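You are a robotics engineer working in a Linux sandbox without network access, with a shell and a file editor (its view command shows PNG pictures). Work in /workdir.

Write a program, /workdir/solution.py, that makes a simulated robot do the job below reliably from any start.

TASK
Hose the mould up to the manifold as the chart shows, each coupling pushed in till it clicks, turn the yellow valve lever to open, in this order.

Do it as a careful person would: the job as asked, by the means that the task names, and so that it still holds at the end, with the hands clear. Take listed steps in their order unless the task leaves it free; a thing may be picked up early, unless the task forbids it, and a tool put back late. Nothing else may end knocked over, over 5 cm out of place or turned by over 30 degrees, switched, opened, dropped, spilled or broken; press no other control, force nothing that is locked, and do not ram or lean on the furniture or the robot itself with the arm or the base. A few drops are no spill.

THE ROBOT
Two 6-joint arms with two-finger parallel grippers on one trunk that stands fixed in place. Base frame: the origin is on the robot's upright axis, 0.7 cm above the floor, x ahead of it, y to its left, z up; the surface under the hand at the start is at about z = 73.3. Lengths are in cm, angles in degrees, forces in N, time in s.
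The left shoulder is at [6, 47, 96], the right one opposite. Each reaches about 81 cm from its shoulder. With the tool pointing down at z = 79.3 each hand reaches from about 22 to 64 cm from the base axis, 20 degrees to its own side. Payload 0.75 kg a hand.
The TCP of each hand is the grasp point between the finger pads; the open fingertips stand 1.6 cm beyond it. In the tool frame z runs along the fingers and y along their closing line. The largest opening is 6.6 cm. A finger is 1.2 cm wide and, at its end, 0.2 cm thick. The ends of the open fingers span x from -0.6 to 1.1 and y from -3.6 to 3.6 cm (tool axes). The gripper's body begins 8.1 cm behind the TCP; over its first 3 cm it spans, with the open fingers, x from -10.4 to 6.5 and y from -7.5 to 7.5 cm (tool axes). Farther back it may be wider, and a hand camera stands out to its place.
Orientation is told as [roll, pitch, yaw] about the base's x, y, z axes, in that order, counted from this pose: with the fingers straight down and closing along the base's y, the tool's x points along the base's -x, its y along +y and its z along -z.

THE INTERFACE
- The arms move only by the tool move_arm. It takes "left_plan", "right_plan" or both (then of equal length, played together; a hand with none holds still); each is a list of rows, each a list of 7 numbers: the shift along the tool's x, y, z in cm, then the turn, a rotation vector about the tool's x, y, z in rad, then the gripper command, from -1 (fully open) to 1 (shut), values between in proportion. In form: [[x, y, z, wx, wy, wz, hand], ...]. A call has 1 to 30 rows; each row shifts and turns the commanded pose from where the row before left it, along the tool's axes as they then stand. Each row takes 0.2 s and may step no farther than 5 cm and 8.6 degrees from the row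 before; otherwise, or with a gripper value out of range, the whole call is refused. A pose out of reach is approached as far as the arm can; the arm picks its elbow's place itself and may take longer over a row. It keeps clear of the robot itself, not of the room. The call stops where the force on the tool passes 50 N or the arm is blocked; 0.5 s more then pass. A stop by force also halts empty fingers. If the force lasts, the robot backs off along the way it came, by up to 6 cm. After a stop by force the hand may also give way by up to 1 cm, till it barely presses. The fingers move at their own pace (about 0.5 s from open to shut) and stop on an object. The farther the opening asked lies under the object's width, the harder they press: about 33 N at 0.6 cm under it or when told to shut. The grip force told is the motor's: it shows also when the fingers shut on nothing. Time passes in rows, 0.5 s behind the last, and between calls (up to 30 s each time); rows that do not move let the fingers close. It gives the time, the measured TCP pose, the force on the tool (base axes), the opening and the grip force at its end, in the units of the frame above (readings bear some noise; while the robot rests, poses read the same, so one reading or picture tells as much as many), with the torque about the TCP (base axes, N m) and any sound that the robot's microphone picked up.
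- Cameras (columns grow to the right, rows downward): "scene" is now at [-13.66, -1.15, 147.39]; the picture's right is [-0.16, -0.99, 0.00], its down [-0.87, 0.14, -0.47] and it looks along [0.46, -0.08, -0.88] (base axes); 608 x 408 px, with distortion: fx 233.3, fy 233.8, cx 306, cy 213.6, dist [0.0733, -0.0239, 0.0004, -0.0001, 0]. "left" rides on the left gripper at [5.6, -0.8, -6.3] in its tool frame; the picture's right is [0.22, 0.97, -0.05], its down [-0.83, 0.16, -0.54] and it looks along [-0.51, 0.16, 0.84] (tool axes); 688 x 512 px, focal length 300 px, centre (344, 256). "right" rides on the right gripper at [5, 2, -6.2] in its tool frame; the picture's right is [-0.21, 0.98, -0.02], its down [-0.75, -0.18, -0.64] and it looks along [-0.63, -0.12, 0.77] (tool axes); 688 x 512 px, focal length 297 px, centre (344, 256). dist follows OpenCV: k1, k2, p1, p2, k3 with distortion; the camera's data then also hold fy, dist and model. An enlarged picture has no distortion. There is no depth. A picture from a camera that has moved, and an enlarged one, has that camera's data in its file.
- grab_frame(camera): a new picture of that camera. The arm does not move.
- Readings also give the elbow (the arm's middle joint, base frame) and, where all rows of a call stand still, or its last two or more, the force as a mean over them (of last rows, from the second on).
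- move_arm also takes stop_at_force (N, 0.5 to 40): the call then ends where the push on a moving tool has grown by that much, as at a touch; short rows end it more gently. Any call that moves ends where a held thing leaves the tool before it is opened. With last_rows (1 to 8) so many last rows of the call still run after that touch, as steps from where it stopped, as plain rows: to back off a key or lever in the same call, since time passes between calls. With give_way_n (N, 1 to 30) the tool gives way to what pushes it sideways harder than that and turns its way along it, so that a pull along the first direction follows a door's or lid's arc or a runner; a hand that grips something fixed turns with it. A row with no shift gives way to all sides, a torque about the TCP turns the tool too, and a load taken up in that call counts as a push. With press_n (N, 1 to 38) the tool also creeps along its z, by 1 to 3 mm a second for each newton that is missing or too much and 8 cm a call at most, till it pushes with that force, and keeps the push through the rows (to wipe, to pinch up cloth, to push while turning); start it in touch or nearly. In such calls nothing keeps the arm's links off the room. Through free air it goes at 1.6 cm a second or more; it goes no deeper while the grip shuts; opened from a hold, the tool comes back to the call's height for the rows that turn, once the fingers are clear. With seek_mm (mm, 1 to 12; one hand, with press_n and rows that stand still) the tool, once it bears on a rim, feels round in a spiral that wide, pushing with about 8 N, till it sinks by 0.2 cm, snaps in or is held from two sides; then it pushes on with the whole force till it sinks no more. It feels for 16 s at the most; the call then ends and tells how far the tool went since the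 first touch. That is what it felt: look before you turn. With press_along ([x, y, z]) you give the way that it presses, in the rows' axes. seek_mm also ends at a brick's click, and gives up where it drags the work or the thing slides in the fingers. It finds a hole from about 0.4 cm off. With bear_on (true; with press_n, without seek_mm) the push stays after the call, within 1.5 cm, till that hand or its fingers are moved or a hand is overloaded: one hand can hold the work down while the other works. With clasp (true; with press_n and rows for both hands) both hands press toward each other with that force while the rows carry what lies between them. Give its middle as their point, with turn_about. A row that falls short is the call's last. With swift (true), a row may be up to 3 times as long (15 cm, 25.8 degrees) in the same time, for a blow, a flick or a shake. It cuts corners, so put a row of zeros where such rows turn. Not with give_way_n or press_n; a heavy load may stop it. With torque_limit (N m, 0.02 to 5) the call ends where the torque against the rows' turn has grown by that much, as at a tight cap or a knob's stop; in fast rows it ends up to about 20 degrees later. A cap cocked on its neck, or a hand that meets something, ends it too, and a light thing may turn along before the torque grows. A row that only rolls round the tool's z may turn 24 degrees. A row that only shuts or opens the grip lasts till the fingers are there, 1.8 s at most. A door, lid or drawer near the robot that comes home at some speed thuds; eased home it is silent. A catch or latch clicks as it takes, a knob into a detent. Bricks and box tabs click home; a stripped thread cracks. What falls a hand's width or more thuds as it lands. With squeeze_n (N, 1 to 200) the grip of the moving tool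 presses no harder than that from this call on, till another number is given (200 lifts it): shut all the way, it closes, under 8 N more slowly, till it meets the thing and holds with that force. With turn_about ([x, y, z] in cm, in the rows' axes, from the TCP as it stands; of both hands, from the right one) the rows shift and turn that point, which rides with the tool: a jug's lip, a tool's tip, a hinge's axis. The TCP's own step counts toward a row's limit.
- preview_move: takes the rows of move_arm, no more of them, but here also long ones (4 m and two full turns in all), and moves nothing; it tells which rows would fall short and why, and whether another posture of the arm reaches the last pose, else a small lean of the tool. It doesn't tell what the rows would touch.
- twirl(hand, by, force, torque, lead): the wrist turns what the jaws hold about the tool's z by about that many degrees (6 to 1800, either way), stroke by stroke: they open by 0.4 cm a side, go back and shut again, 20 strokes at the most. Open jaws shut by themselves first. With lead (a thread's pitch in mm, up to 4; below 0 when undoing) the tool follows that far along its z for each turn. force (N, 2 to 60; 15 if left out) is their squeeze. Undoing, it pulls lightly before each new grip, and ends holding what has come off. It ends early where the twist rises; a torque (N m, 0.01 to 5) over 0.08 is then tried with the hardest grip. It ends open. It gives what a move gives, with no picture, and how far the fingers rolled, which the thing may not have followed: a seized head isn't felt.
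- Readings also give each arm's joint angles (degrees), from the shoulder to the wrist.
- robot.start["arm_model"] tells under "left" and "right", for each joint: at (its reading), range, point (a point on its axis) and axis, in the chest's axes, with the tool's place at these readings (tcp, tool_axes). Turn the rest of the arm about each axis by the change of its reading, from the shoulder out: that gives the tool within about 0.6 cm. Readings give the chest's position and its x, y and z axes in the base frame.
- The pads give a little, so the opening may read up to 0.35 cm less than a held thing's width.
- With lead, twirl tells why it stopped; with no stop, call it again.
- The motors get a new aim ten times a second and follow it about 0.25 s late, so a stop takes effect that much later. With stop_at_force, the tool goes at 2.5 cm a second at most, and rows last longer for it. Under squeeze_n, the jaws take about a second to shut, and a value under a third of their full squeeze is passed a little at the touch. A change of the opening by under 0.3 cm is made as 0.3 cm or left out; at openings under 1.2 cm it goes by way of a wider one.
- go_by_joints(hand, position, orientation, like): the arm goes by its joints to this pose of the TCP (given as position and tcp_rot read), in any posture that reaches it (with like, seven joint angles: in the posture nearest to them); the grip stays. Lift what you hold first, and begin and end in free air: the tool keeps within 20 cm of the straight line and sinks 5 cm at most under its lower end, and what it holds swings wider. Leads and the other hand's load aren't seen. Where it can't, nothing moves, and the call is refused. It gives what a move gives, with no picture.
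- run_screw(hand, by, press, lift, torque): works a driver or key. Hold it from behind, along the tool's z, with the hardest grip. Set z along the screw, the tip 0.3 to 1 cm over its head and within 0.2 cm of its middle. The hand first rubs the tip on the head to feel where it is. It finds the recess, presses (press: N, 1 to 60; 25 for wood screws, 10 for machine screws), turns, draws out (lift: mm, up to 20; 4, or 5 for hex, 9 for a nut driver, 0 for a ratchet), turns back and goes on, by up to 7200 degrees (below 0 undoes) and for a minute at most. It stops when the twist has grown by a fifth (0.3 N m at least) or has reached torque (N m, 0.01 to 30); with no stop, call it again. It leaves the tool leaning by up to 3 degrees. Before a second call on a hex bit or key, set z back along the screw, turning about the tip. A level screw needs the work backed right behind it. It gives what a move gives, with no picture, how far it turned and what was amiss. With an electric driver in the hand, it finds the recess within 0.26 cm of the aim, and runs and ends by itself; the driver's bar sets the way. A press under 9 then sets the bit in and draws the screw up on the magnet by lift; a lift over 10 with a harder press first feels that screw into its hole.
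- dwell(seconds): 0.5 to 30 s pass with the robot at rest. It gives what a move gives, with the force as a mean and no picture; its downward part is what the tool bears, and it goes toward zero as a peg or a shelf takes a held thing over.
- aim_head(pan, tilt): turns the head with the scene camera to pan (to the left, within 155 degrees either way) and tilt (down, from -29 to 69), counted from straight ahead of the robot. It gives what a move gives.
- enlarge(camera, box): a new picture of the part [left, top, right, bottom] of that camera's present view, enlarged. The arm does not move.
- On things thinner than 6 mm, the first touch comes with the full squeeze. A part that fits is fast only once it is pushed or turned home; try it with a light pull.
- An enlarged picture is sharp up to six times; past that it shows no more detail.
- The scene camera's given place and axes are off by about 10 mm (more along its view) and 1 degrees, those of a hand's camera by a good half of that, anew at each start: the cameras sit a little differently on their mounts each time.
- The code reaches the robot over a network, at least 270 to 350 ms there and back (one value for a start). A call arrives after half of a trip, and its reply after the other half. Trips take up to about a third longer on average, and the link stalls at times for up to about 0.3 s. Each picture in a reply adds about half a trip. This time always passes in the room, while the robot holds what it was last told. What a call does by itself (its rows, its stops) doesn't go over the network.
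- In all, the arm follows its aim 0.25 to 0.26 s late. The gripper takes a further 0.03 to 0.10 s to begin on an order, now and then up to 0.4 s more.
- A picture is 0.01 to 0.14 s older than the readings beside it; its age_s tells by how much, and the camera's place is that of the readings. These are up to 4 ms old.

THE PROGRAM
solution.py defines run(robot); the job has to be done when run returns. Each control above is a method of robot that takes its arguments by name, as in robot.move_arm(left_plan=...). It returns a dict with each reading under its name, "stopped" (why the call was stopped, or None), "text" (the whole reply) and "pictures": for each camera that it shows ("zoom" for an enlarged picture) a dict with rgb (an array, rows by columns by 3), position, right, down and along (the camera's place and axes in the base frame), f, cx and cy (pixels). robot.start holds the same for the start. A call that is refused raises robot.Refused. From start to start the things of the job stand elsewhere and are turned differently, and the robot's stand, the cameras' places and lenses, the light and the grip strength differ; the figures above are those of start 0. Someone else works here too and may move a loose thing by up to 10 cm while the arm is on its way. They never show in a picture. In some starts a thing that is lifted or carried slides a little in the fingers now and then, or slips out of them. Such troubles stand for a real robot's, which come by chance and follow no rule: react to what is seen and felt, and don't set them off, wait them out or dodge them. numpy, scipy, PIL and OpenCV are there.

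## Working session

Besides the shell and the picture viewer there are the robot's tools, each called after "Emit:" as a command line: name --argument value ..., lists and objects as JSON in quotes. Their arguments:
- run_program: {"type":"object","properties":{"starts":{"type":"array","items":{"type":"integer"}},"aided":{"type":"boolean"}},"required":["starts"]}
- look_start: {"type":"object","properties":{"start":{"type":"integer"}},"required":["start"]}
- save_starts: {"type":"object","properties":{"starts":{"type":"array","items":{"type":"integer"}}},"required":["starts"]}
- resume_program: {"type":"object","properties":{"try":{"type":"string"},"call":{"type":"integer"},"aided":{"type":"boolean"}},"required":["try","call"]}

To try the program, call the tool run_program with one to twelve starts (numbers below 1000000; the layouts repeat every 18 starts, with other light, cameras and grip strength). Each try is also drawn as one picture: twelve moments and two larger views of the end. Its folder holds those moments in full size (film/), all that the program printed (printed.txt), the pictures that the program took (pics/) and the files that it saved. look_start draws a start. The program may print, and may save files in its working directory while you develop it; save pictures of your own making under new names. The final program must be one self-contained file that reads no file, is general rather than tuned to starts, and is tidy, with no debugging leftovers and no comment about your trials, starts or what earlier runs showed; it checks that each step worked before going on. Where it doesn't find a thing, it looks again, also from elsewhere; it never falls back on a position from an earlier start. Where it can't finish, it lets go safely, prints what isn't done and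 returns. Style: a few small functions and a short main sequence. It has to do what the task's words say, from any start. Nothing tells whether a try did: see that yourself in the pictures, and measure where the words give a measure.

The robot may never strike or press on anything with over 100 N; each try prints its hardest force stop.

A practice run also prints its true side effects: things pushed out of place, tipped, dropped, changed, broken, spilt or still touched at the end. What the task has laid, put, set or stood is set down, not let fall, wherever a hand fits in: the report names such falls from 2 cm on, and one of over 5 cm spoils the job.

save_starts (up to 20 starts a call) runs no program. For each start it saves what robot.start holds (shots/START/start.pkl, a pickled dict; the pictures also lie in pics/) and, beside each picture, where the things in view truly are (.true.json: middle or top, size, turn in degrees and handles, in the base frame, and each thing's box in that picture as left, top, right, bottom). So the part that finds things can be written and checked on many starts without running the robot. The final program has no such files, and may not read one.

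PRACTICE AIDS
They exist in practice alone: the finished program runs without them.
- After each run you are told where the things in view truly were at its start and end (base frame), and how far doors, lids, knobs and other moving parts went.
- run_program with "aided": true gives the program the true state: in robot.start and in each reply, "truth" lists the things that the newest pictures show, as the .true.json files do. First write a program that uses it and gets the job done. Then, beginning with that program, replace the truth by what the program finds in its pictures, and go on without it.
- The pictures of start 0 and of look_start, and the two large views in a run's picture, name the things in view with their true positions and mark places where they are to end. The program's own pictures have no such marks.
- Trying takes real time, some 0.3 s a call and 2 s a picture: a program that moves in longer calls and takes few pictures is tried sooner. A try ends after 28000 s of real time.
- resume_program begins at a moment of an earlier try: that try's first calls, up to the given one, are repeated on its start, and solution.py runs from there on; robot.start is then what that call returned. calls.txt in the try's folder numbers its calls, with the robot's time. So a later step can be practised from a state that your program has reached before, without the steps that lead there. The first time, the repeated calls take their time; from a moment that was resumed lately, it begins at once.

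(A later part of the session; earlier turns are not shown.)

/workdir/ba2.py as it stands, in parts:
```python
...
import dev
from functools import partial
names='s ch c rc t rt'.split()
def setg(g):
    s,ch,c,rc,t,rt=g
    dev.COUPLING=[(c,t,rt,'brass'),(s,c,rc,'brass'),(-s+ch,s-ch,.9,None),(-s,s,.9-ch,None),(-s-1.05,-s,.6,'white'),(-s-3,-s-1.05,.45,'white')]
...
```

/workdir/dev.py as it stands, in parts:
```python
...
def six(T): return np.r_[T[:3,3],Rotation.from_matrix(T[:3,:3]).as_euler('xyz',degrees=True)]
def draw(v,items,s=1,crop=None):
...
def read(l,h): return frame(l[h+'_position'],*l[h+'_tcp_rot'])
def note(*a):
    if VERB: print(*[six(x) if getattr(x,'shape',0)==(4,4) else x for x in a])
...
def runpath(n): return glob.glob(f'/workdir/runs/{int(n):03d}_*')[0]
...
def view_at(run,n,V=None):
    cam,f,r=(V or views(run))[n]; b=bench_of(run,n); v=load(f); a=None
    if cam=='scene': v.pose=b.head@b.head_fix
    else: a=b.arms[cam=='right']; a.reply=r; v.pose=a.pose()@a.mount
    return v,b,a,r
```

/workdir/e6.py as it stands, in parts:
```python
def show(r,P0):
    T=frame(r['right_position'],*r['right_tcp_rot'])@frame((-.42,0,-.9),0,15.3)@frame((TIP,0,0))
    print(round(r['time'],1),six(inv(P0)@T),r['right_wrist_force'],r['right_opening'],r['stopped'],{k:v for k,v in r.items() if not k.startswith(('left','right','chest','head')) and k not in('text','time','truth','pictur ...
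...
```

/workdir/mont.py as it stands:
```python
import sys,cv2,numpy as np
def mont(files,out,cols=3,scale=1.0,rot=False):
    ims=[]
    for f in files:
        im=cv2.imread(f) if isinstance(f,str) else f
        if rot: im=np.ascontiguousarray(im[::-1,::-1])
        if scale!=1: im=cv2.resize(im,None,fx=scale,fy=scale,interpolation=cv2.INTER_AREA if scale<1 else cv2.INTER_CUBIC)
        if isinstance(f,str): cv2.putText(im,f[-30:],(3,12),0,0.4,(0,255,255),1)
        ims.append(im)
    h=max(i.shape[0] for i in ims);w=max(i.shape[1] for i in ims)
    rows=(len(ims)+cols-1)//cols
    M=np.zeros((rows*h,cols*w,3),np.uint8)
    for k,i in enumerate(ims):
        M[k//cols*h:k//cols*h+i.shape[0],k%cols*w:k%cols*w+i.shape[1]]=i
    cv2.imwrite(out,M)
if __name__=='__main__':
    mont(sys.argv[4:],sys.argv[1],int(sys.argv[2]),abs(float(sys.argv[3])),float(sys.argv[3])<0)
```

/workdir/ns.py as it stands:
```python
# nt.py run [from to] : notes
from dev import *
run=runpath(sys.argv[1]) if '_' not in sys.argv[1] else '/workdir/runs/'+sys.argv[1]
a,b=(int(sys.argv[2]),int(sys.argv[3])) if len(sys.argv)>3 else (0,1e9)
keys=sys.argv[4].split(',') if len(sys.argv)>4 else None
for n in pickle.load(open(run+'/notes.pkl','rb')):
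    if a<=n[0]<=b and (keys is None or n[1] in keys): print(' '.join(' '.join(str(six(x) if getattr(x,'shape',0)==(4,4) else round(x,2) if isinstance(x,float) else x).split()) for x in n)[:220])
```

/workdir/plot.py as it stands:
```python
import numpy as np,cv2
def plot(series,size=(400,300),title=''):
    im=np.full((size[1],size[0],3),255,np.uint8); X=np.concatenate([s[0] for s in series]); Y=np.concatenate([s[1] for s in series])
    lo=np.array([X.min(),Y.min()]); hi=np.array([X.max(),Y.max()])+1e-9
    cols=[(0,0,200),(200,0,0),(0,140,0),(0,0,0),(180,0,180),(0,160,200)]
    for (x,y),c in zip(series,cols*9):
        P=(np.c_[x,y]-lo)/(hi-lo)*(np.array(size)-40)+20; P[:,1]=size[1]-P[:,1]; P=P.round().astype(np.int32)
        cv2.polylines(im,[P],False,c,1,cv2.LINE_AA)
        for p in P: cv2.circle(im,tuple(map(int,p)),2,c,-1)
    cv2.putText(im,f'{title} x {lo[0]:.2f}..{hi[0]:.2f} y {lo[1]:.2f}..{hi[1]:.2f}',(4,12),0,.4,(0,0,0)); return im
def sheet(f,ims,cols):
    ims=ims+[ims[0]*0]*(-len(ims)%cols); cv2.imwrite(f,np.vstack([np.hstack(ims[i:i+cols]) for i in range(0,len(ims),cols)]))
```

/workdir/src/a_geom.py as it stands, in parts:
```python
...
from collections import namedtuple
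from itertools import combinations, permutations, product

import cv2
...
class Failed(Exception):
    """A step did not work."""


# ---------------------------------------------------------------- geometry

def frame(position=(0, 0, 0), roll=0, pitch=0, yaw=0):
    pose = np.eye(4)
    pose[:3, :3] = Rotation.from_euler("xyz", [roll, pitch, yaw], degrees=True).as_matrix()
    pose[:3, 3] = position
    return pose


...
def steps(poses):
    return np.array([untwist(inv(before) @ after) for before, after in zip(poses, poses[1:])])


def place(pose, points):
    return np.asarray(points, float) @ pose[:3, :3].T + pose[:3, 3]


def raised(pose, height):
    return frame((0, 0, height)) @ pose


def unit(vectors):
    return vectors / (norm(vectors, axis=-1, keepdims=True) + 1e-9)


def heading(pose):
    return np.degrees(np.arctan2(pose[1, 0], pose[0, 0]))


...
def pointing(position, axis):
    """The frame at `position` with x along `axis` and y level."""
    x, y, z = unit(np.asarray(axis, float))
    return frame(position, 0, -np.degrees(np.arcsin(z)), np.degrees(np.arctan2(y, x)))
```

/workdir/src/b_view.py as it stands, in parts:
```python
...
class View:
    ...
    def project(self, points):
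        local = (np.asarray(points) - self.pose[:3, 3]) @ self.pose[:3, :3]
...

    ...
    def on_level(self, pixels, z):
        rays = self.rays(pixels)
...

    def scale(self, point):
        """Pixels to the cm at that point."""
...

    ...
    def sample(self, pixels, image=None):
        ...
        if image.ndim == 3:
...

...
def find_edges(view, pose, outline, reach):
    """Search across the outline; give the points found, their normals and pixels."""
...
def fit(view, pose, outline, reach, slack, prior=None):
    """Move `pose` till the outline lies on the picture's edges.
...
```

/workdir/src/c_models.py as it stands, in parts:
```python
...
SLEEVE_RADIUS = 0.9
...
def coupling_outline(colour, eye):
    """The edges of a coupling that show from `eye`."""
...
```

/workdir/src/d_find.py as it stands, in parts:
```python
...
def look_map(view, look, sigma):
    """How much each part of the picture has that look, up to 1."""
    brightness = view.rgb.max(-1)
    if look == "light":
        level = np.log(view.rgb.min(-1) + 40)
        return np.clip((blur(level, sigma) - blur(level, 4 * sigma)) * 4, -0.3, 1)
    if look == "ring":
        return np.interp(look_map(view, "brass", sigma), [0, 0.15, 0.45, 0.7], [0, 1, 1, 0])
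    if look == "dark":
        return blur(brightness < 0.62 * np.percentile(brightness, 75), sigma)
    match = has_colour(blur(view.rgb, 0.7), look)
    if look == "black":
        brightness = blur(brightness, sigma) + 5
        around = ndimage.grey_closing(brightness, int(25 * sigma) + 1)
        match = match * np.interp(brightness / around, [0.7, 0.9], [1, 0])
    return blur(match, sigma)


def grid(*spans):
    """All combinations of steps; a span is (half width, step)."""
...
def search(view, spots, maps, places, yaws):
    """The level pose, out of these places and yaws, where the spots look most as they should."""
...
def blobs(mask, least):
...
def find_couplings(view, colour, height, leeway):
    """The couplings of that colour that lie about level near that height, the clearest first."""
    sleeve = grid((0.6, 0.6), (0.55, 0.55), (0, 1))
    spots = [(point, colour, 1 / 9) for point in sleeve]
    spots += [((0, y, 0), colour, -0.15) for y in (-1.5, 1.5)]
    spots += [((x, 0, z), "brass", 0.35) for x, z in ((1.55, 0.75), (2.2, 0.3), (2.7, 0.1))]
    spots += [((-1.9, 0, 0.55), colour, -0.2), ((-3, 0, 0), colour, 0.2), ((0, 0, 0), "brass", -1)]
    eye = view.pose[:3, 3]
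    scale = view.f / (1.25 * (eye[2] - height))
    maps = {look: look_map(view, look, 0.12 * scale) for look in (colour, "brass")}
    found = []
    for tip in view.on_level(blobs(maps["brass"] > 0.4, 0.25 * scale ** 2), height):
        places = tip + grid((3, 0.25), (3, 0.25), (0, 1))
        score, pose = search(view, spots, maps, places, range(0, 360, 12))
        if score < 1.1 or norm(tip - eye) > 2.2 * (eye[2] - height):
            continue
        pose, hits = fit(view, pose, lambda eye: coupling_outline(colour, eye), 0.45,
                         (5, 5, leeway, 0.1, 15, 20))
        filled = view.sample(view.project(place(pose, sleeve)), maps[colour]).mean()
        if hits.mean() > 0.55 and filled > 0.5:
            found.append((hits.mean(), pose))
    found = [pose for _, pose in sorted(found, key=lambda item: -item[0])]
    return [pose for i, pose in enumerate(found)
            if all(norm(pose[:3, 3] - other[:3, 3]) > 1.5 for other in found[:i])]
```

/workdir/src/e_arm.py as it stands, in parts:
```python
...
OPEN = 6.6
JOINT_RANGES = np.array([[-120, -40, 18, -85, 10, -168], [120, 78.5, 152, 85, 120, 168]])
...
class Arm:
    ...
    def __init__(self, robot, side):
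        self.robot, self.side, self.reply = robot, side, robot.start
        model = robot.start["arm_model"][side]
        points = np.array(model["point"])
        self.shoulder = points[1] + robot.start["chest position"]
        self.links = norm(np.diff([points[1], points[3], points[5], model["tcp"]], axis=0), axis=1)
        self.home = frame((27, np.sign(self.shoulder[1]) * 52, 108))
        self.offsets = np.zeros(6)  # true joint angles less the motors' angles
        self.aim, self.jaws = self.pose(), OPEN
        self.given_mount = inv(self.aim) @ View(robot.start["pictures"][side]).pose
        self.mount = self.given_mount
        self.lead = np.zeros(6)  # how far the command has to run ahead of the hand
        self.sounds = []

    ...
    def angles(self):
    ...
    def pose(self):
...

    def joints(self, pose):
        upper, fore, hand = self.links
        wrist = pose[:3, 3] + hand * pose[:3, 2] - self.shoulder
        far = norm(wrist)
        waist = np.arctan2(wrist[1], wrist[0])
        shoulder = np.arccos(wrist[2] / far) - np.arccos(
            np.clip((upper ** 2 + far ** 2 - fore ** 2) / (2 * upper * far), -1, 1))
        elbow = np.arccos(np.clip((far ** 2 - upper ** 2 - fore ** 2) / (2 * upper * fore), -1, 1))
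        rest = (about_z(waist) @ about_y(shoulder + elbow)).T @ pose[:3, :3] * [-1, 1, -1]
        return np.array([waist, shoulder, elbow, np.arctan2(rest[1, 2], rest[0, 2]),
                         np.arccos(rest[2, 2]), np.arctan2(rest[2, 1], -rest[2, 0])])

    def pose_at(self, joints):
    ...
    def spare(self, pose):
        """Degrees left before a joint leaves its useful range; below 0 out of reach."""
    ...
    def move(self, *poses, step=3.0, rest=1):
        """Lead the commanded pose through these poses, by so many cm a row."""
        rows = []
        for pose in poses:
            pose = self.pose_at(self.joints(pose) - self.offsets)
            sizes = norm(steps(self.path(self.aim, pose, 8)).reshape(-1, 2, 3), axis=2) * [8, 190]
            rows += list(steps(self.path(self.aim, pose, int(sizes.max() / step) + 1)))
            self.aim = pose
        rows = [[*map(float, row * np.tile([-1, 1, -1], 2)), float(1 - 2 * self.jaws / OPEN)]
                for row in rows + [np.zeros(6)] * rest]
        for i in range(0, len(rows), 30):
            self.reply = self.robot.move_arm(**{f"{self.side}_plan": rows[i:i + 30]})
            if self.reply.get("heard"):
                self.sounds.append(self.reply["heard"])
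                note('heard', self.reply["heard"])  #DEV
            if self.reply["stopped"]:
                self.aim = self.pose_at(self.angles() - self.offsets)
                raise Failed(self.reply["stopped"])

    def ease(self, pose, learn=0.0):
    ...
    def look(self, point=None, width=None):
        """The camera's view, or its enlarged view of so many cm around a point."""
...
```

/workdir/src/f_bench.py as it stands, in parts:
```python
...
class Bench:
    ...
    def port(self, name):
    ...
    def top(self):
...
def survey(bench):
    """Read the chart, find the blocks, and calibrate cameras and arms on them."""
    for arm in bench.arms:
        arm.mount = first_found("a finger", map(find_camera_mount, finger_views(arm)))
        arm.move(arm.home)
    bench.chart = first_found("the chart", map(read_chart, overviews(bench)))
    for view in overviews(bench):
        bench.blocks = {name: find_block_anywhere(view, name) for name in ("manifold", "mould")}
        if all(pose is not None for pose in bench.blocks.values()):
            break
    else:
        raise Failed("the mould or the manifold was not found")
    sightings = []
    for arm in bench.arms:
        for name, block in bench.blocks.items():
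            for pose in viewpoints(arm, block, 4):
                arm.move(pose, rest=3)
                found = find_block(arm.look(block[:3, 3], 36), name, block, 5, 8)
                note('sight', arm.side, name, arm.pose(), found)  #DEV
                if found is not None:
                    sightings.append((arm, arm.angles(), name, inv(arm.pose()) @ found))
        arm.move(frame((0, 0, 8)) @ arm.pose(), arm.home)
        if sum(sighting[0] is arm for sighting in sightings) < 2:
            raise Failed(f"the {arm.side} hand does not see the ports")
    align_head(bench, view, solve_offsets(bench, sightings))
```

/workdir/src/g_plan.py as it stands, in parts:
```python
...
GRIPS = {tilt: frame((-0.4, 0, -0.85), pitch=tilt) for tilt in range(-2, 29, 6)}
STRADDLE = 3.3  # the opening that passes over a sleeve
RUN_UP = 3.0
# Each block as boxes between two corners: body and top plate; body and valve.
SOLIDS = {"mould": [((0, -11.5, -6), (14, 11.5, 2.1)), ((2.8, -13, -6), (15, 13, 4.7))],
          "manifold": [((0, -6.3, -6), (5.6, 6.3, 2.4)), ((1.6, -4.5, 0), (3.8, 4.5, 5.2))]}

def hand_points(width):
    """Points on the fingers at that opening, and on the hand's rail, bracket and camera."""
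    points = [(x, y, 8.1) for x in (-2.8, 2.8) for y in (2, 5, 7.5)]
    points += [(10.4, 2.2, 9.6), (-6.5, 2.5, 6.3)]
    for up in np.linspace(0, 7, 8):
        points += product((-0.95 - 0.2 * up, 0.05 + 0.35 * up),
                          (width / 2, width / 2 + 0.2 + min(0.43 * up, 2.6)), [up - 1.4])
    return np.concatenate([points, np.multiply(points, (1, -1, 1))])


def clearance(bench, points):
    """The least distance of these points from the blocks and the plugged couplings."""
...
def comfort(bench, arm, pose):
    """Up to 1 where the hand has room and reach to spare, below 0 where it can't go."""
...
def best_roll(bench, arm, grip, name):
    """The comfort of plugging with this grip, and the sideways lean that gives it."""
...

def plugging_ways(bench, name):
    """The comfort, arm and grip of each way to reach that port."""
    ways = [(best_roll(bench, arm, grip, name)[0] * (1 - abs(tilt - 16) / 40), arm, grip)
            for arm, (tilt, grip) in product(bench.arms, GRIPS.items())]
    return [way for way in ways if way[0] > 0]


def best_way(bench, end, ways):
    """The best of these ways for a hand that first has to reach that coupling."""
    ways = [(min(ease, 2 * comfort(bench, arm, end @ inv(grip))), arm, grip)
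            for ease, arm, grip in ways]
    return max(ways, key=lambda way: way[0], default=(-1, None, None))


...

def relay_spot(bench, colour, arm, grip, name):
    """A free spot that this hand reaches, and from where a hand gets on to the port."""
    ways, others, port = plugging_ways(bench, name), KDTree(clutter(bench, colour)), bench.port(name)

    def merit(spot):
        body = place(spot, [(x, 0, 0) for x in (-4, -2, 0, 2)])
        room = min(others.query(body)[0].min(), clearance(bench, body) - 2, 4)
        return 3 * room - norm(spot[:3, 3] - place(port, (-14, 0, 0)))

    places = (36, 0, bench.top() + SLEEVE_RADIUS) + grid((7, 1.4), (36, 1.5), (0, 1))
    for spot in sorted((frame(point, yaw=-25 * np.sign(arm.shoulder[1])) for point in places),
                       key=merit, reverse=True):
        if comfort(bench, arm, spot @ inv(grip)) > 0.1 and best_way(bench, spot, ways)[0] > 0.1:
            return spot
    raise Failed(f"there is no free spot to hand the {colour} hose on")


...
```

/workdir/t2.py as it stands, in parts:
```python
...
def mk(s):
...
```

View /workdir/tmp/m.png

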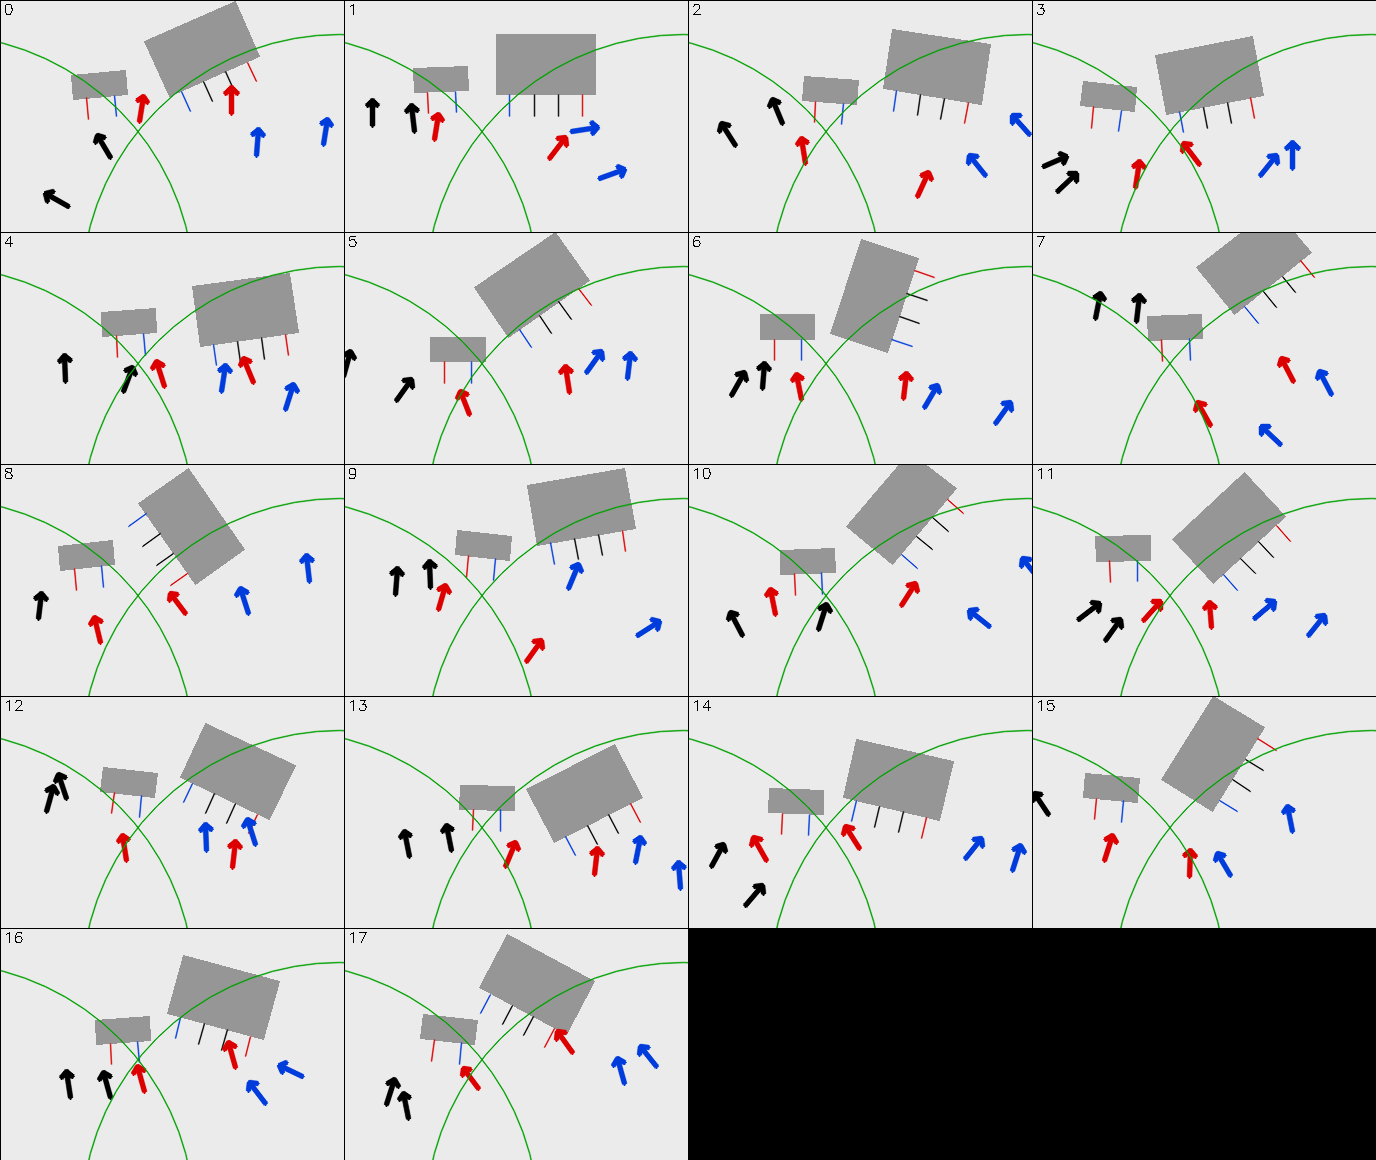

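```bash
cd /workdir && python - <<'E'
import re
def sub(f,a,b):
    s=open(f).read(); assert s.count(a)==1,(f,a,s.count(a)); open(f,'w').write(s.replace(a,b))
f='src/e_arm.py'
sub(f,'''        far = norm(wrist)
        waist = np.arctan2(wrist[1], wrist[0])
        shoulder = np.arccos(wrist[2] / far) - np.arccos(
            np.clip((upper ** 2 + far ** 2 - fore ** 2) / (2 * upper * far), -1, 1))
        elbow = np.arccos(np.clip((far ** 2 - upper ** 2 - fore ** 2) / (2 * upper * fore), -1, 1))
''','''        bend = (wrist @ wrist - upper ** 2 - fore ** 2) / (2 * upper * fore)
        elbow = np.arccos(np.clip(bend, -1, np.cos(np.radians(JOINT_RANGES[0, 2] - 1))))
        shoulder = np.arccos(unit(wrist)[2]) - np.angle(upper + fore * np.exp(1j * elbow))
        waist = np.arctan2(wrist[1], wrist[0])
''')
sub(f,'''    def joints(self, pose):
''','''    def joints(self, pose):
        """The joint angles for that pose, or for the nearest one that the arm stretches to."""
''')
sub(f,'''            pose = self.pose_at(self.joints(pose) - self.offsets)
            sizes = norm(steps(self.path(self.aim, pose, 8)).reshape(-1, 2, 3), axis=2) * [8, 190]
            rows += list(steps(self.path(self.aim, pose, int(sizes.max() / step) + 1)))
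            self.aim = pose
''','''            pose = self.pose_at(self.joints(pose) - self.offsets)
            sizes = norm(steps(self.path(self.aim, pose, 8)).reshape(-1, 2, 3), axis=2) * [8, 190]
            path = self.path(self.aim, pose, int(sizes.max() / step) + 1)
            path = [self.aim] + [self.pose_at(self.joints(pose)) for pose in path[1:]]
            rows += list(steps(path))
            self.aim = path[-1]
''')
sub(f,'''            if self.reply["stopped"]:
                self.aim = self.pose_at(self.angles() - self.offsets)
                raise Failed(self.reply["stopped"])
''','''            if self.reply["stopped"] or "out of reach" in self.reply["text"]:
                note('STOP', [v for k, v in self.reply.items() if k == 'stopped' or 'reach' in k])  #DEV
                self.aim = frame(self["position"], *self["tcp_rot"])
                raise Stopped(f"the {self.side} arm was stopped")

    def go_home(self):
        """Leave the head camera's view. This also sets the commanded pose anew."""
        self.reply = self.robot.go_by_joints(
            hand=self.side, position=self.home[:3, 3].tolist(), orientation=[0, 0, 0],
            like=[-15, -25, 0, 115, 0, 90, -15])
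        self.aim = self.home
        note('home', self.side, frame(self["position"], *self["tcp_rot"]), self.reply['stopped'])  #DEV
''')
sub(f,'''        self.aim, self.jaws = self.pose(), OPEN
''','''        self.aim, self.jaws = self.pose(), OPEN
''')
sub('src/a_geom.py','''    """A step did not work."""
''','''    """A step did not work."""


class Stopped(Failed):
    """A move ended early."""
''')
sub('src/a_geom.py','''from itertools''','''from contextlib import suppress
from itertools''')
f='src/d_find.py'
sub(f,'[0.7, 0.9], [1, 0]','[0.4, 0.85], [1, 0]')
sub(f,'''    for tip in view.on_level(blobs(maps["brass"] > 0.4, 0.25 * scale ** 2), height):
''','''    tips = view.on_level(blobs(maps["brass"] > 0.4, 0.25 * scale ** 2), height)
    for tip in tips[norm(tips - eye, axis=1) < 2.2 * (eye[2] - height)]:
''')
sub(f,'''        if score < 1.1 or norm(tip - eye) > 2.2 * (eye[2] - height):''','''        if score < 1.0:''')
sub(f,'hits.mean() > 0.55 and filled > 0.5','hits.mean() > 0.6 and filled > 0.4')
E
cat t3.py; rm -f tmp/m.png; time python t3.py | tail -15
```

```text
# coupling finder on labelled pictures
from t2 import *
from multiprocessing import Pool
def cases():
    out=[]
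    for run in sorted(glob.glob('runs/*')):
        k=int(run[5:8])
        if not os.path.exists(run+'/log.pkl') or 8<=k<=12: continue
        try: V=views(run)
        except Exception: 
            try: V={i:(c,f,r) for i,(f,c,r) in enumerate(logpics(run))}
            except Exception: continue
        st=glob.glob(run+'/state*'); seen=set()
        for n,(c,f,r) in V.items():
            T=[t for t in r.get('truth') or [] if 'coupling' in t['name']]
            if not T or ('zoom' in f)!=(c=='scene'): continue
            if st and n>46: v,b,a,_=view_at(run,n,V); top=b.top()
            elif c=='scene': v=load(f); top=min(t['centre'][2] for t in T)-.9
            else: continue
            if c=='scene' and v.f<650: continue
            key=(str([t['centre'] for t in T]),tuple(v.centre.round()),tuple(v.pose[:3,3].round()))
            if key not in seen: seen.add(key); out.append((f'{k}:{n}',f,v.pose,top,T))
    for s in range(20):
        T=[t for t in truth(s) if 'coupling' in t['name']]
        for h in('left','right'): f=f'shots/{s}/pics/000_{h}.png'; out.append((f's{s}{h[0]}',f,load(f).pose,T[0]['centre'][2]-.9,[t for t in json.load(open(f[:-4]+'.true.json'))['things'] if 'coupling' in t['name']]))
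    return out
def one(c):
    tag,f,pose,top,T=c; v=load(f); v.pose=pose; res=[]
    for col in('red','blue','black'):
        F=find_couplings(v,col,top+.9,1 if pose[2,3]>130 else 4); P=[v.project(p[:3,3]) for p in F]; used=set()
        for t in T:
            if t['name']!=col+' coupling': continue
            c0=v.project(np.array(t['centre'])); sc=2.8*v.scale(np.array(t['centre'])); bx=np.array(t.get('box',np.r_[c0-sc,c0+sc])); m=[i for i,p in enumerate(P) if np.all(p>bx[:2]-4) and np.all(p<bx[2:]+4) and abs(wrap(heading(F[i])-t['yaw']-90))<25]; used|=set(m)
            if t['centre'][2]<top+4 and v.shows(bx.reshape(2,2),1).all(): res.append((tag,col,'ok' if m else 'MISS',f,(bx[:2]+bx[2:])/2,max(bx[2:]-bx[:2])))
        res+=[(tag,col,'FALSE',f,P[i],6*v.scale(F[i][:3,3])) for i in range(len(P)) if i not in used]
    return res
if __name__=='__main__':
    import time; from collections import Counter; from plot import sheet
    C=[c for c in cases() if len(sys.argv)<2 or any(c[0].startswith(x) for x in sys.argv[1:])]; t=time.time(); R=sum(Pool(2).map(one,C),[]); print(len(C),'pics',round(time.time()-t),'s',sorted(Counter((r[0][0]=='s',r[1],r[2]) for r in R).items()))
    ims=[]
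    for tag,col,k,f,p,w in R:
        if k=='ok': continue
        w=int(w*1.6); im=cv2.resize(cv2.getRectSubPix(cv2.imread(f),(w,w),tuple(map(float,p))),(130,130)); cv2.putText(im,f'{tag} {col[:3]} {k[0]}',(2,11),0,.42,(0,255,255)); ims.append(im)
    if ims: sheet('tmp/m.png',ims[:70],10)
105 pics 61 s [((False, 'black', 'MISS'), 9), ((False, 'black', 'ok'), 39), ((False, 'blue', 'MISS'), 9), ((False, 'blue', 'ok'), 44), ((False, 'red', 'MISS'), 5), ((False, 'red', 'ok'), 36), ((True, 'black', 'MISS'), 8), ((True, 'black', 'ok'), 52), ((True, 'blue', 'MISS'), 2), ((True, 'blue', 'ok'), 48), ((True, 'red', 'MISS'), 2), ((True, 'red', 'ok'), 74)]
real	1m6.315s
user	1m55.121s
sys	0m0.495s
```

View /workdir/tmp/m.png

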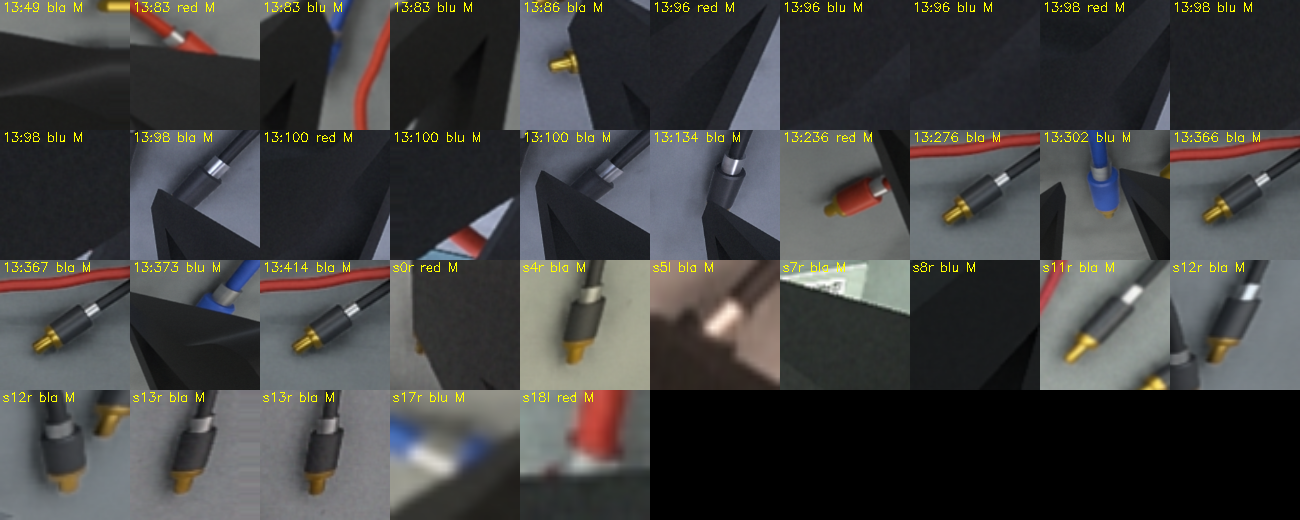

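```bash
cd /workdir && cat > t4.py <<'E'
# t4.py run:call:colour ... : debug the coupling finder
from dev import *
from plot import sheet
import dev
ims=[]
for a in sys.argv[1:]:
    k,n,col=a.split(':'); run=runpath(k); v,b,arm,r=view_at(run,int(n)); log=[]
    s0,f0=dev.search,dev.fit
    def s1(view,spots,maps,*a):
        x=s0(view,spots,maps,*a); log.append([x[0],x[1],None,maps]); return x
    def f1(*a,**k):
        x=f0(*a,**k); log[-1][1:3]=x; return x
    dev.search,dev.fit=s1,f1
    F=find_couplings(v,col,b.top()+.9,4 if arm else 1); dev.search,dev.fit=s0,f0
    print(a,'found',len(F),'truth',[(t['centre'],t['yaw']+90) for t in r.get('truth') or [] if t['name']==col+' coupling'])
    for sc,p,h,maps in sorted(log,key=lambda l:-l[0])[:3]:
        print('  ',round(sc,2),six(p),h if h is None else round(h.mean(),2),round(v.sample(v.project(place(p,grid((0.6, 0.6), (0.55, 0.55), (0, 1)))),maps[col]).mean(),2))
        s=max(1,round(25/v.scale(p[:3,3]))); ims.append(draw(v,[(p,lambda e:coupling_outline(col,e),h)],s,(220,220)))
sheet('tmp/m.png',ims,6)
E
sed -i "s|^def runpath.*|def runpath(n): return glob.glob(f'/workdir/runs/{int(str(n).split(\".\")[0]):03d}_'+('start'+str(n).split('.')[1] if '.' in str(n) else '*'))[0]|" dev.py
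sed -i "s|^run=.*|run=runpath(sys.argv[1])|" ns.py
rm -f tmp/m.png; python t4.py 13:276:black 13:302:blue 13:236:red
```

```text
13:276:black found 0 truth [([47.4, -8.4, 78.7], 10.0), ([39.4, -4.8, 74.4], 114.0)]
   1.63 [50.4  -8.71 74.61 -0.49 -2.91 -4.84] 0.46 0.61
   1.58 [ 38.82  -5.49  74.05   0.49   7.6  103.36] 0.48 0.64
   1.52 [ 57.93  19.74  74.51  -0.41  -5.96 -64.14] 0.13 0.44
13:302:blue found 1 truth [([35.9, -23.3, 74.1], -40.0), ([38.2, -28.6, 74.1], -1.0)]
   1.92 [ 34.99 -22.97  74.37   0.02   0.32 -39.27] 0.85 1.0
13:236:red found 0 truth [([34.1, 7.0, 74.1], 46.0), ([50.0, -19.2, 78.7], 11.0)]
   0.84 [38.44 -5.99 74.49  0.    0.   84.  ] None 0.0
```

View /workdir/tmp/m.png

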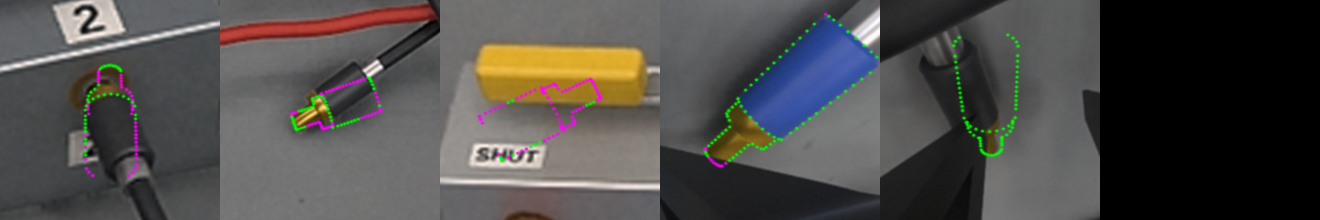

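```bash
cd /workdir && cat > sub.py <<'E'
def sub(f,a,b):
    f='/workdir/src/'+[x for x in __import__('os').listdir('/workdir/src') if x.startswith(f+'_')][0]
    s=open(f).read(); assert s.count(a)==1,(f,a,s.count(a)); open(f,'w').write(s.replace(a,b))
def subdef(f,name,new):
    """replace a top-level function"""
    import re
    f='/workdir/src/'+[x for x in __import__('os').listdir('/workdir/src') if x.startswith(f+'_')][0]
    s=open(f).read(); m=re.search(r'^def '+name+r'\(.*?(?=\n\n\n|\n*\Z)',s,re.S|re.M); assert m,name
    open(f,'w').write(s[:m.start()]+new.strip('\n')+s[m.end():] if new else s[:m.start()]+s[m.end()+3:])
E
python - <<'E'
from sub import *
subdef('d','find_couplings','''
def fit_coupling(view, colour, guesses, reach, slack):
    """The best fit from these guesses: the share of its outline that shows, and its pose."""
    fits = [fit(view, guess, partial(coupling_outline, colour), reach, slack) for guess in guesses]
    return max(((hits.mean(), pose) for pose, hits in fits), key=itemgetter(0))


def find_couplings(view, colour, height, leeway):
    """The couplings of that colour that lie about level near that height, the clearest first."""
    sleeve = grid((0.6, 0.6), (0.55, 0.55), (0, 1))
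    spots = [(point, colour, 1 / 9) for point in sleeve]
    spots += [((0, y, 0), colour, -0.15) for y in (-1.5, 1.5)]
    spots += [((x, 0, z), "brass", 0.35) for x, z in ((1.55, 0.75), (2.2, 0.3), (2.7, 0.1))]
    spots += [((-1.9, 0, 0.55), colour, -0.2), ((-3, 0, 0), colour, 0.2), ((0, 0, 0), "brass", -1)]
    eye = view.pose[:3, 3]
    scale = view.f / (1.25 * (eye[2] - height))
    maps = {look: look_map(view, look, 0.12 * scale) for look in (colour, "brass")}
    tips = view.on_level(blobs(maps["brass"] > 0.4, 0.1 * scale ** 2), height)
    found = []
    for tip in tips[norm(tips - eye, axis=1) < 2.4 * (eye[2] - height)]:
        places = tip + grid((3, 0.25), (3, 0.25), (0, 1))
        score, pose = search(view, spots, maps, places, range(0, 360, 12))
        if score > 1:
            guesses = [pose @ frame((0, -0.04 * yaw, 0), yaw=yaw) for yaw in (0, -12, 12)]
            score, pose = fit_coupling(view, colour, guesses, 0.4, (5, 5, leeway, 0.1, 15, 20))
            filled = view.sample(view.project(place(pose, sleeve)), maps[colour]).mean()
            if score > 0.6 and filled > 0.4:
                found.append((score, pose))
    found = [pose for _, pose in sorted(found, key=itemgetter(0), reverse=True)]
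    return [pose for i, pose in enumerate(found)
            if all(norm(pose[:3, 3] - other[:3, 3]) > 1.5 for other in found[:i])]
''')
sub('a','from itertools import combinations, permutations, product\n','from functools import partial\nfrom itertools import combinations, product\nfrom operator import itemgetter\n')
E
rm -f tmp/m.png; time python t3.py | tail -15
```

```text
105 pics 100 s [((False, 'black', 'MISS'), 8), ((False, 'black', 'ok'), 40), ((False, 'blue', 'MISS'), 8), ((False, 'blue', 'ok'), 45), ((False, 'red', 'MISS'), 5), ((False, 'red', 'ok'), 36), ((True, 'black', 'MISS'), 7), ((True, 'black', 'ok'), 53), ((True, 'blue', 'MISS'), 2), ((True, 'blue', 'ok'), 48), ((True, 'red', 'MISS'), 2), ((True, 'red', 'ok'), 74)]
real	1m44.420s
user	3m10.368s
sys	0m0.446s
```

View /workdir/tmp/m.png

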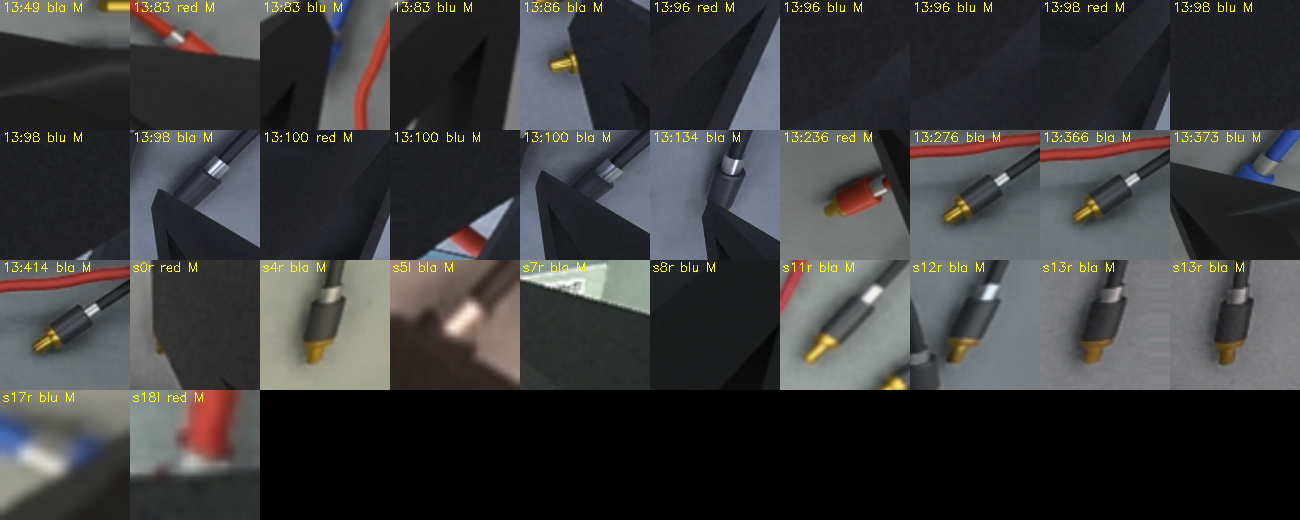

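```bash
cd /workdir && cat > t4.py <<'E'
# t4.py run:call:colour ... : debug the coupling finder
from dev import *
from plot import sheet
import dev
ims=[]
for a in sys.argv[1:]:
    k,n,col=a.split(':'); run=runpath(k); v,b,arm,r=view_at(run,int(n)); log=[]; cur=[]
    s0,f0=dev.search,dev.fit
    def s1(view,spots,maps,*a):
        x=s0(view,spots,maps,*a); cur[:]=x[0],maps; log.append([x[0],x[1],np.zeros(1,bool),maps]); return x
    def f1(*a,**k):
        x=f0(*a,**k); log.append([cur[0],*x,cur[1]]); return x
    dev.search,dev.fit=s1,f1
    F=find_couplings(v,col,b.top()+.9,4 if arm else 1); dev.search,dev.fit=s0,f0
    print(a,'found',len(F),'truth',[(t['centre'],t['yaw']+90) for t in r.get('truth') or [] if t['name']==col+' coupling'])
    for sc,p,h,maps in sorted(log,key=lambda l:-l[2].mean()-.1*l[0])[:4]:
        print('  ',round(sc,2),six(p),round(h.mean(),2),round(v.sample(v.project(place(p,grid((0.6, 0.6), (0.55, 0.55), (0, 1)))),maps[col]).mean(),2))
        s=max(1,round(35/v.scale(p[:3,3]))); ims.append(draw(v,[(p,lambda e:coupling_outline(col,e),h)],s,(280,280)))
sheet('tmp/m.png',ims,4)
E
rm -f tmp/m.png; python t4.py 13:276:black; python - <<'E'
from dev import *
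v,b,arm,r=view_at(runpath(13),236); p=v.project(np.array([35.4,8.4,74.1])); m=look_map(v,'brass',1); x,y=p.astype(int); print(p,v.scale(np.array([35.4,8.4,74.1])),(m[max(0,y-40):y+40,max(0,x-40):x+40]>.4).sum(), v.pose[:3,3])
E
```

```text
13:276:black found 0 truth [([47.4, -8.4, 78.7], 10.0), ([39.4, -4.8, 74.4], 114.0)]
   1.58 [ 39.05  -5.48  73.92  -0.07   9.69 107.22] 0.54 0.61
   1.63 [50.42 -8.71 74.59 -0.44 -2.68 -5.46] 0.49 0.61
   1.63 [50.45 -8.78 74.55 -0.32 -3.17 -0.43] 0.48 0.61
   1.58 [ 38.82  -5.49  74.05   0.49   7.57 103.39] 0.48 0.64
[380.94 335.6 ] 14.279290452278575 242 [ 37.56 -11.67  82.5 ]
```

View /workdir/tmp/m.png

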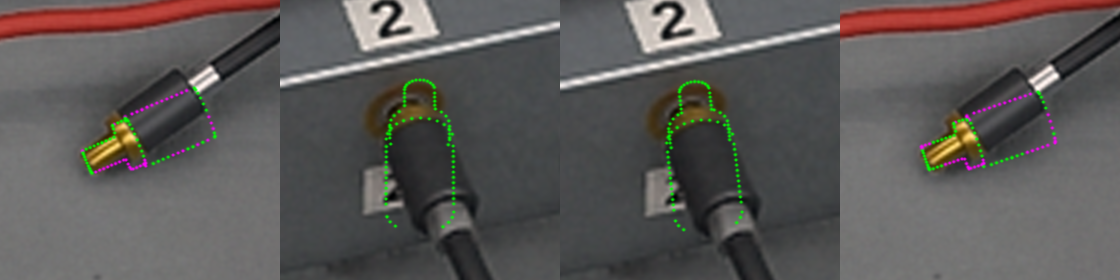

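```bash
cd /workdir && rm -f tmp/m.png; python - <<'E'
from dev import *
from plot import sheet
v,b,arm,r=view_at(runpath(13),276); p=frame([39.05,-5.48,73.92],-0.07,9.69,107.22)
o=coupling_outline('black',place(inv(p),v.pose[:3,3])); rows,n,px=find_edges(v,p,o,2)
print(len(o.points),len(rows),v.scale(p[:3,3]),v.size)
ims=[]
for yaw,pit in((107,10),(114,10),(120,0),(114,20),(126,0)):
    q=frame([39.05,-5.48,73.92],0,pit,yaw)@frame((0,-.04*(yaw-107),0))
    ims.append(draw(v,[(q,partial(coupling_outline,'black'),None)],4,(280,280)))
    q,h=fit(v,q,partial(coupling_outline,'black'),.4,(5,5,1,.1,15,20)); print(six(q),h.mean(),len(h))
    ims.append(draw(v,[(q,partial(coupling_outline,'black'),h)],4,(280,280)))
sheet('tmp/m.png',ims[::2]+ims[1::2],5)
E
```

```text
97 62 10.010434859605423 [608 410]
[ 39.3   -5.49  73.61   0.13  10.01 107.77] 0.5257731958762887 97
[ 39.92  -5.27  73.66   0.95  17.97 117.92] 0.865979381443299 97
[ 39.99  -5.27  73.57  -0.39  17.4  117.47] 0.8865979381443299 97
[ 39.91  -5.26  73.68   1.29  18.26 117.92] 0.8762886597938144 97
[ 40.01  -5.27  73.54  -1.27  17.38 117.71] 0.8762886597938144 97
```

View /workdir/tmp/m.png

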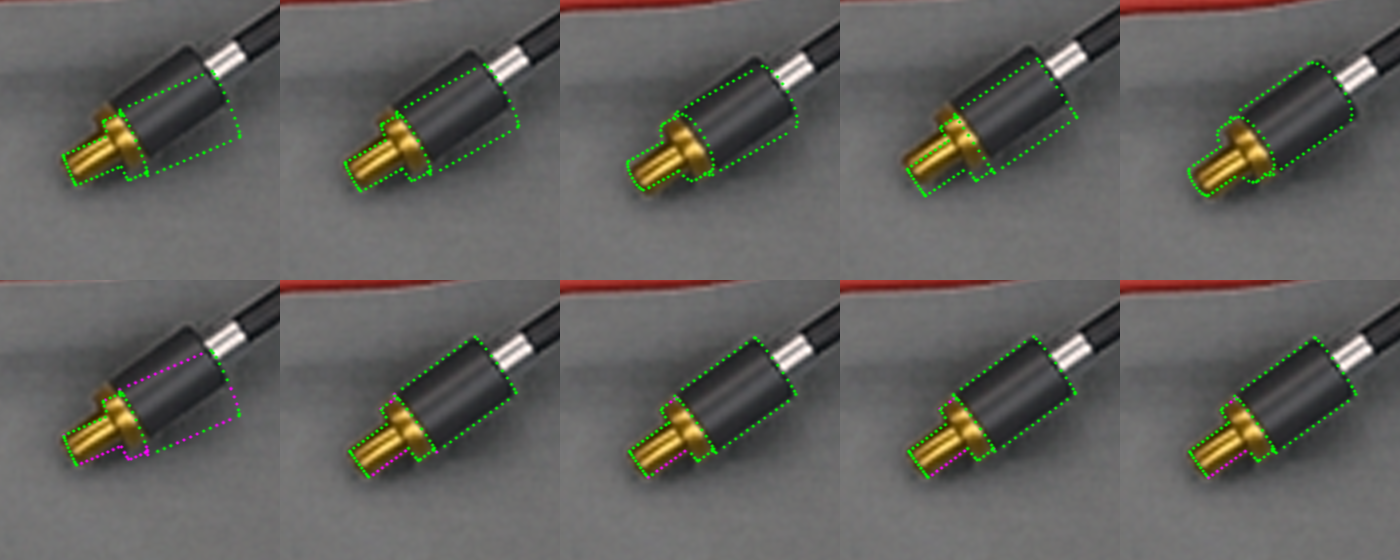

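```bash
cd /workdir && python - <<'E'
from sub import *
subdef('d','fit_coupling','''
def fit_coupling(view, colour, guesses, reach, slack):
    """The best fit from these guesses: the share of its outline that shows, and its pose."""
    best = -1, None
    for guess in guesses:
        if best[0] < 0.8:
            pose, hits = fit(view, guess, partial(coupling_outline, colour), reach, slack)
            best = max(best, (hits.mean(), pose), key=itemgetter(0))
    return best
''')
sub('d','''            guesses = [pose @ frame((0, -0.04 * yaw, 0), yaw=yaw) for yaw in (0, -12, 12)]
''','''            guesses = [pose @ frame((0, -yaw / 25, 0), yaw=yaw) for yaw in (0, -12, 12, -24, 24)]
''')
sub('f','''        arm.move(arm.home)
''','''        arm.go_home()
''')
sub('f','''        arm.move(frame((0, 0, 8)) @ arm.pose(), arm.home)
''','''        arm.move(raised(arm.pose(), 8), rest=0)
        arm.go_home()
''')
subdef('g','plugging_ways','''
def plugging_ways(bench, name):
    """The comfort, arm and grip of the better ways to reach that port."""
    ways = [Way(best_roll(bench, arm, grip, name)[0] * (1 - abs(tilt - 16) / 40), arm, grip)
            for arm, (tilt, grip) in product(bench.arms, GRIPS.items())]
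    least = max(0, 0.35 * max(way.comfort for way in ways))
    return [way for way in ways if way.comfort > least]


def carrying_ways(bench):
    return [Way(1 - abs(tilt - 22) / 40, arm, grip)
            for arm, (tilt, grip) in product(bench.arms, GRIPS.items())]
''')
subdef('g','best_way','''
def best_way(bench, ways, *ends):
    """The best of these ways for a hand that also has to reach a coupling at these poses."""
    def rated(way):
        rest = min(comfort(bench, way.arm, end @ inv(way.grip)) for end in ends)
        return way._replace(comfort=min(way.comfort, 2 * rest))

    return max(map(rated, ways), key=itemgetter(0), default=Way(-1, None, None))
''')
subdef('g','clutter','''
def lane(bench, names):
    """Points on the bench in front of these ports, where their hoses will hang."""
    lines = [place(bench.port(name), [(-x, 0, -4.6) for x in range(16)]) for name in names]
    return np.concatenate([np.linspace(*pair, 10).reshape(-1, 3)
                           for pair in zip(lines, lines[1:] + lines[-1:])])


def clutter(bench, colour):
    """Points on the bench where other hoses than this one show."""
    view = bench.look((38, 0, bench.top()), 90)
    others = [look_map(view, look, 0.8) > 0.6 for look in bench.chart if look != colour]
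    return view.on_level(np.argwhere(np.any(others, axis=0))[::3, ::-1], bench.top() + 1)
''')
subdef('g','relay_spot','''
def free_spot(bench, colour, end, name, taken):
    """A spot for that end, out of the lanes taken, from where a hand gets on to its port.

    Gives the way to carry it there, and the spot.
    """
    onward, front = plugging_ways(bench, name), place(bench.port(name), (-13, 0, 0))
    others, lanes = KDTree(clutter(bench, colour)), KDTree(lane(bench, taken))

    def merit(spot):
        body = place(spot, [(x, 0, 0) for x in (-4, -2, 0, 2)])
        room = min(others.query(body)[0].min(), clearance(bench, body) - 2, 4)
        return 4 * room - norm(spot[:3, 3] - front) - 0.5 * norm(spot[:3, 3] - end[:3, 3])

    places = (46, 0, bench.top() + SLEEVE_RADIUS) + grid((18, 1.5), (42, 1.5), (0, 1))
    places = places[(lanes.query(places)[0] > LANE + 1.5) & (norm(places - front, axis=1) < 40)]
    spots = [frame(point, yaw=np.clip(heading(pointing(point, point - end[:3, 3])), -25, 25))
             for point in places]
    for spot in sorted(spots, key=merit, reverse=True):
        way = best_way(bench, carrying_ways(bench), end, spot)
        if way.comfort > 0.1 and best_way(bench, onward, spot).comfort > 0.1:
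            return way, spot
    raise Failed(f"there is no free spot for the {colour} coupling")
''')
sub('g','''RUN_UP = 3.0
''','''RUN_UP = 3.0
LANE = 3.5  # how far from a hose another coupling has to lie
''')
sub('g','''

def hand_points''','''
Way = namedtuple("Way", "comfort arm grip")


def hand_points''')
E
sed -n '/^def comfort/,/^def best_roll/p' src/g_plan.py | head -3; python - <<'E'
from t2 import *
b,E=mk(0); a=b.arms[0]
t=time.time()
for i in range(200): comfort(b,a,frame((40,0,80)))
print((time.time()-t)/200); t=time.time()
for i in range(200): a.spare(frame((40,0,80)))
print((time.time()-t)/200)
E
```

```text
def comfort(bench, arm, pose):
    """Up to 1 where the hand has room and reach to spare, below 0 where it can't go."""
    room = clearance(bench, place(pose, hand_points(STRADDLE)))
0.00016509175300598146
4.541397094726562e-05
```

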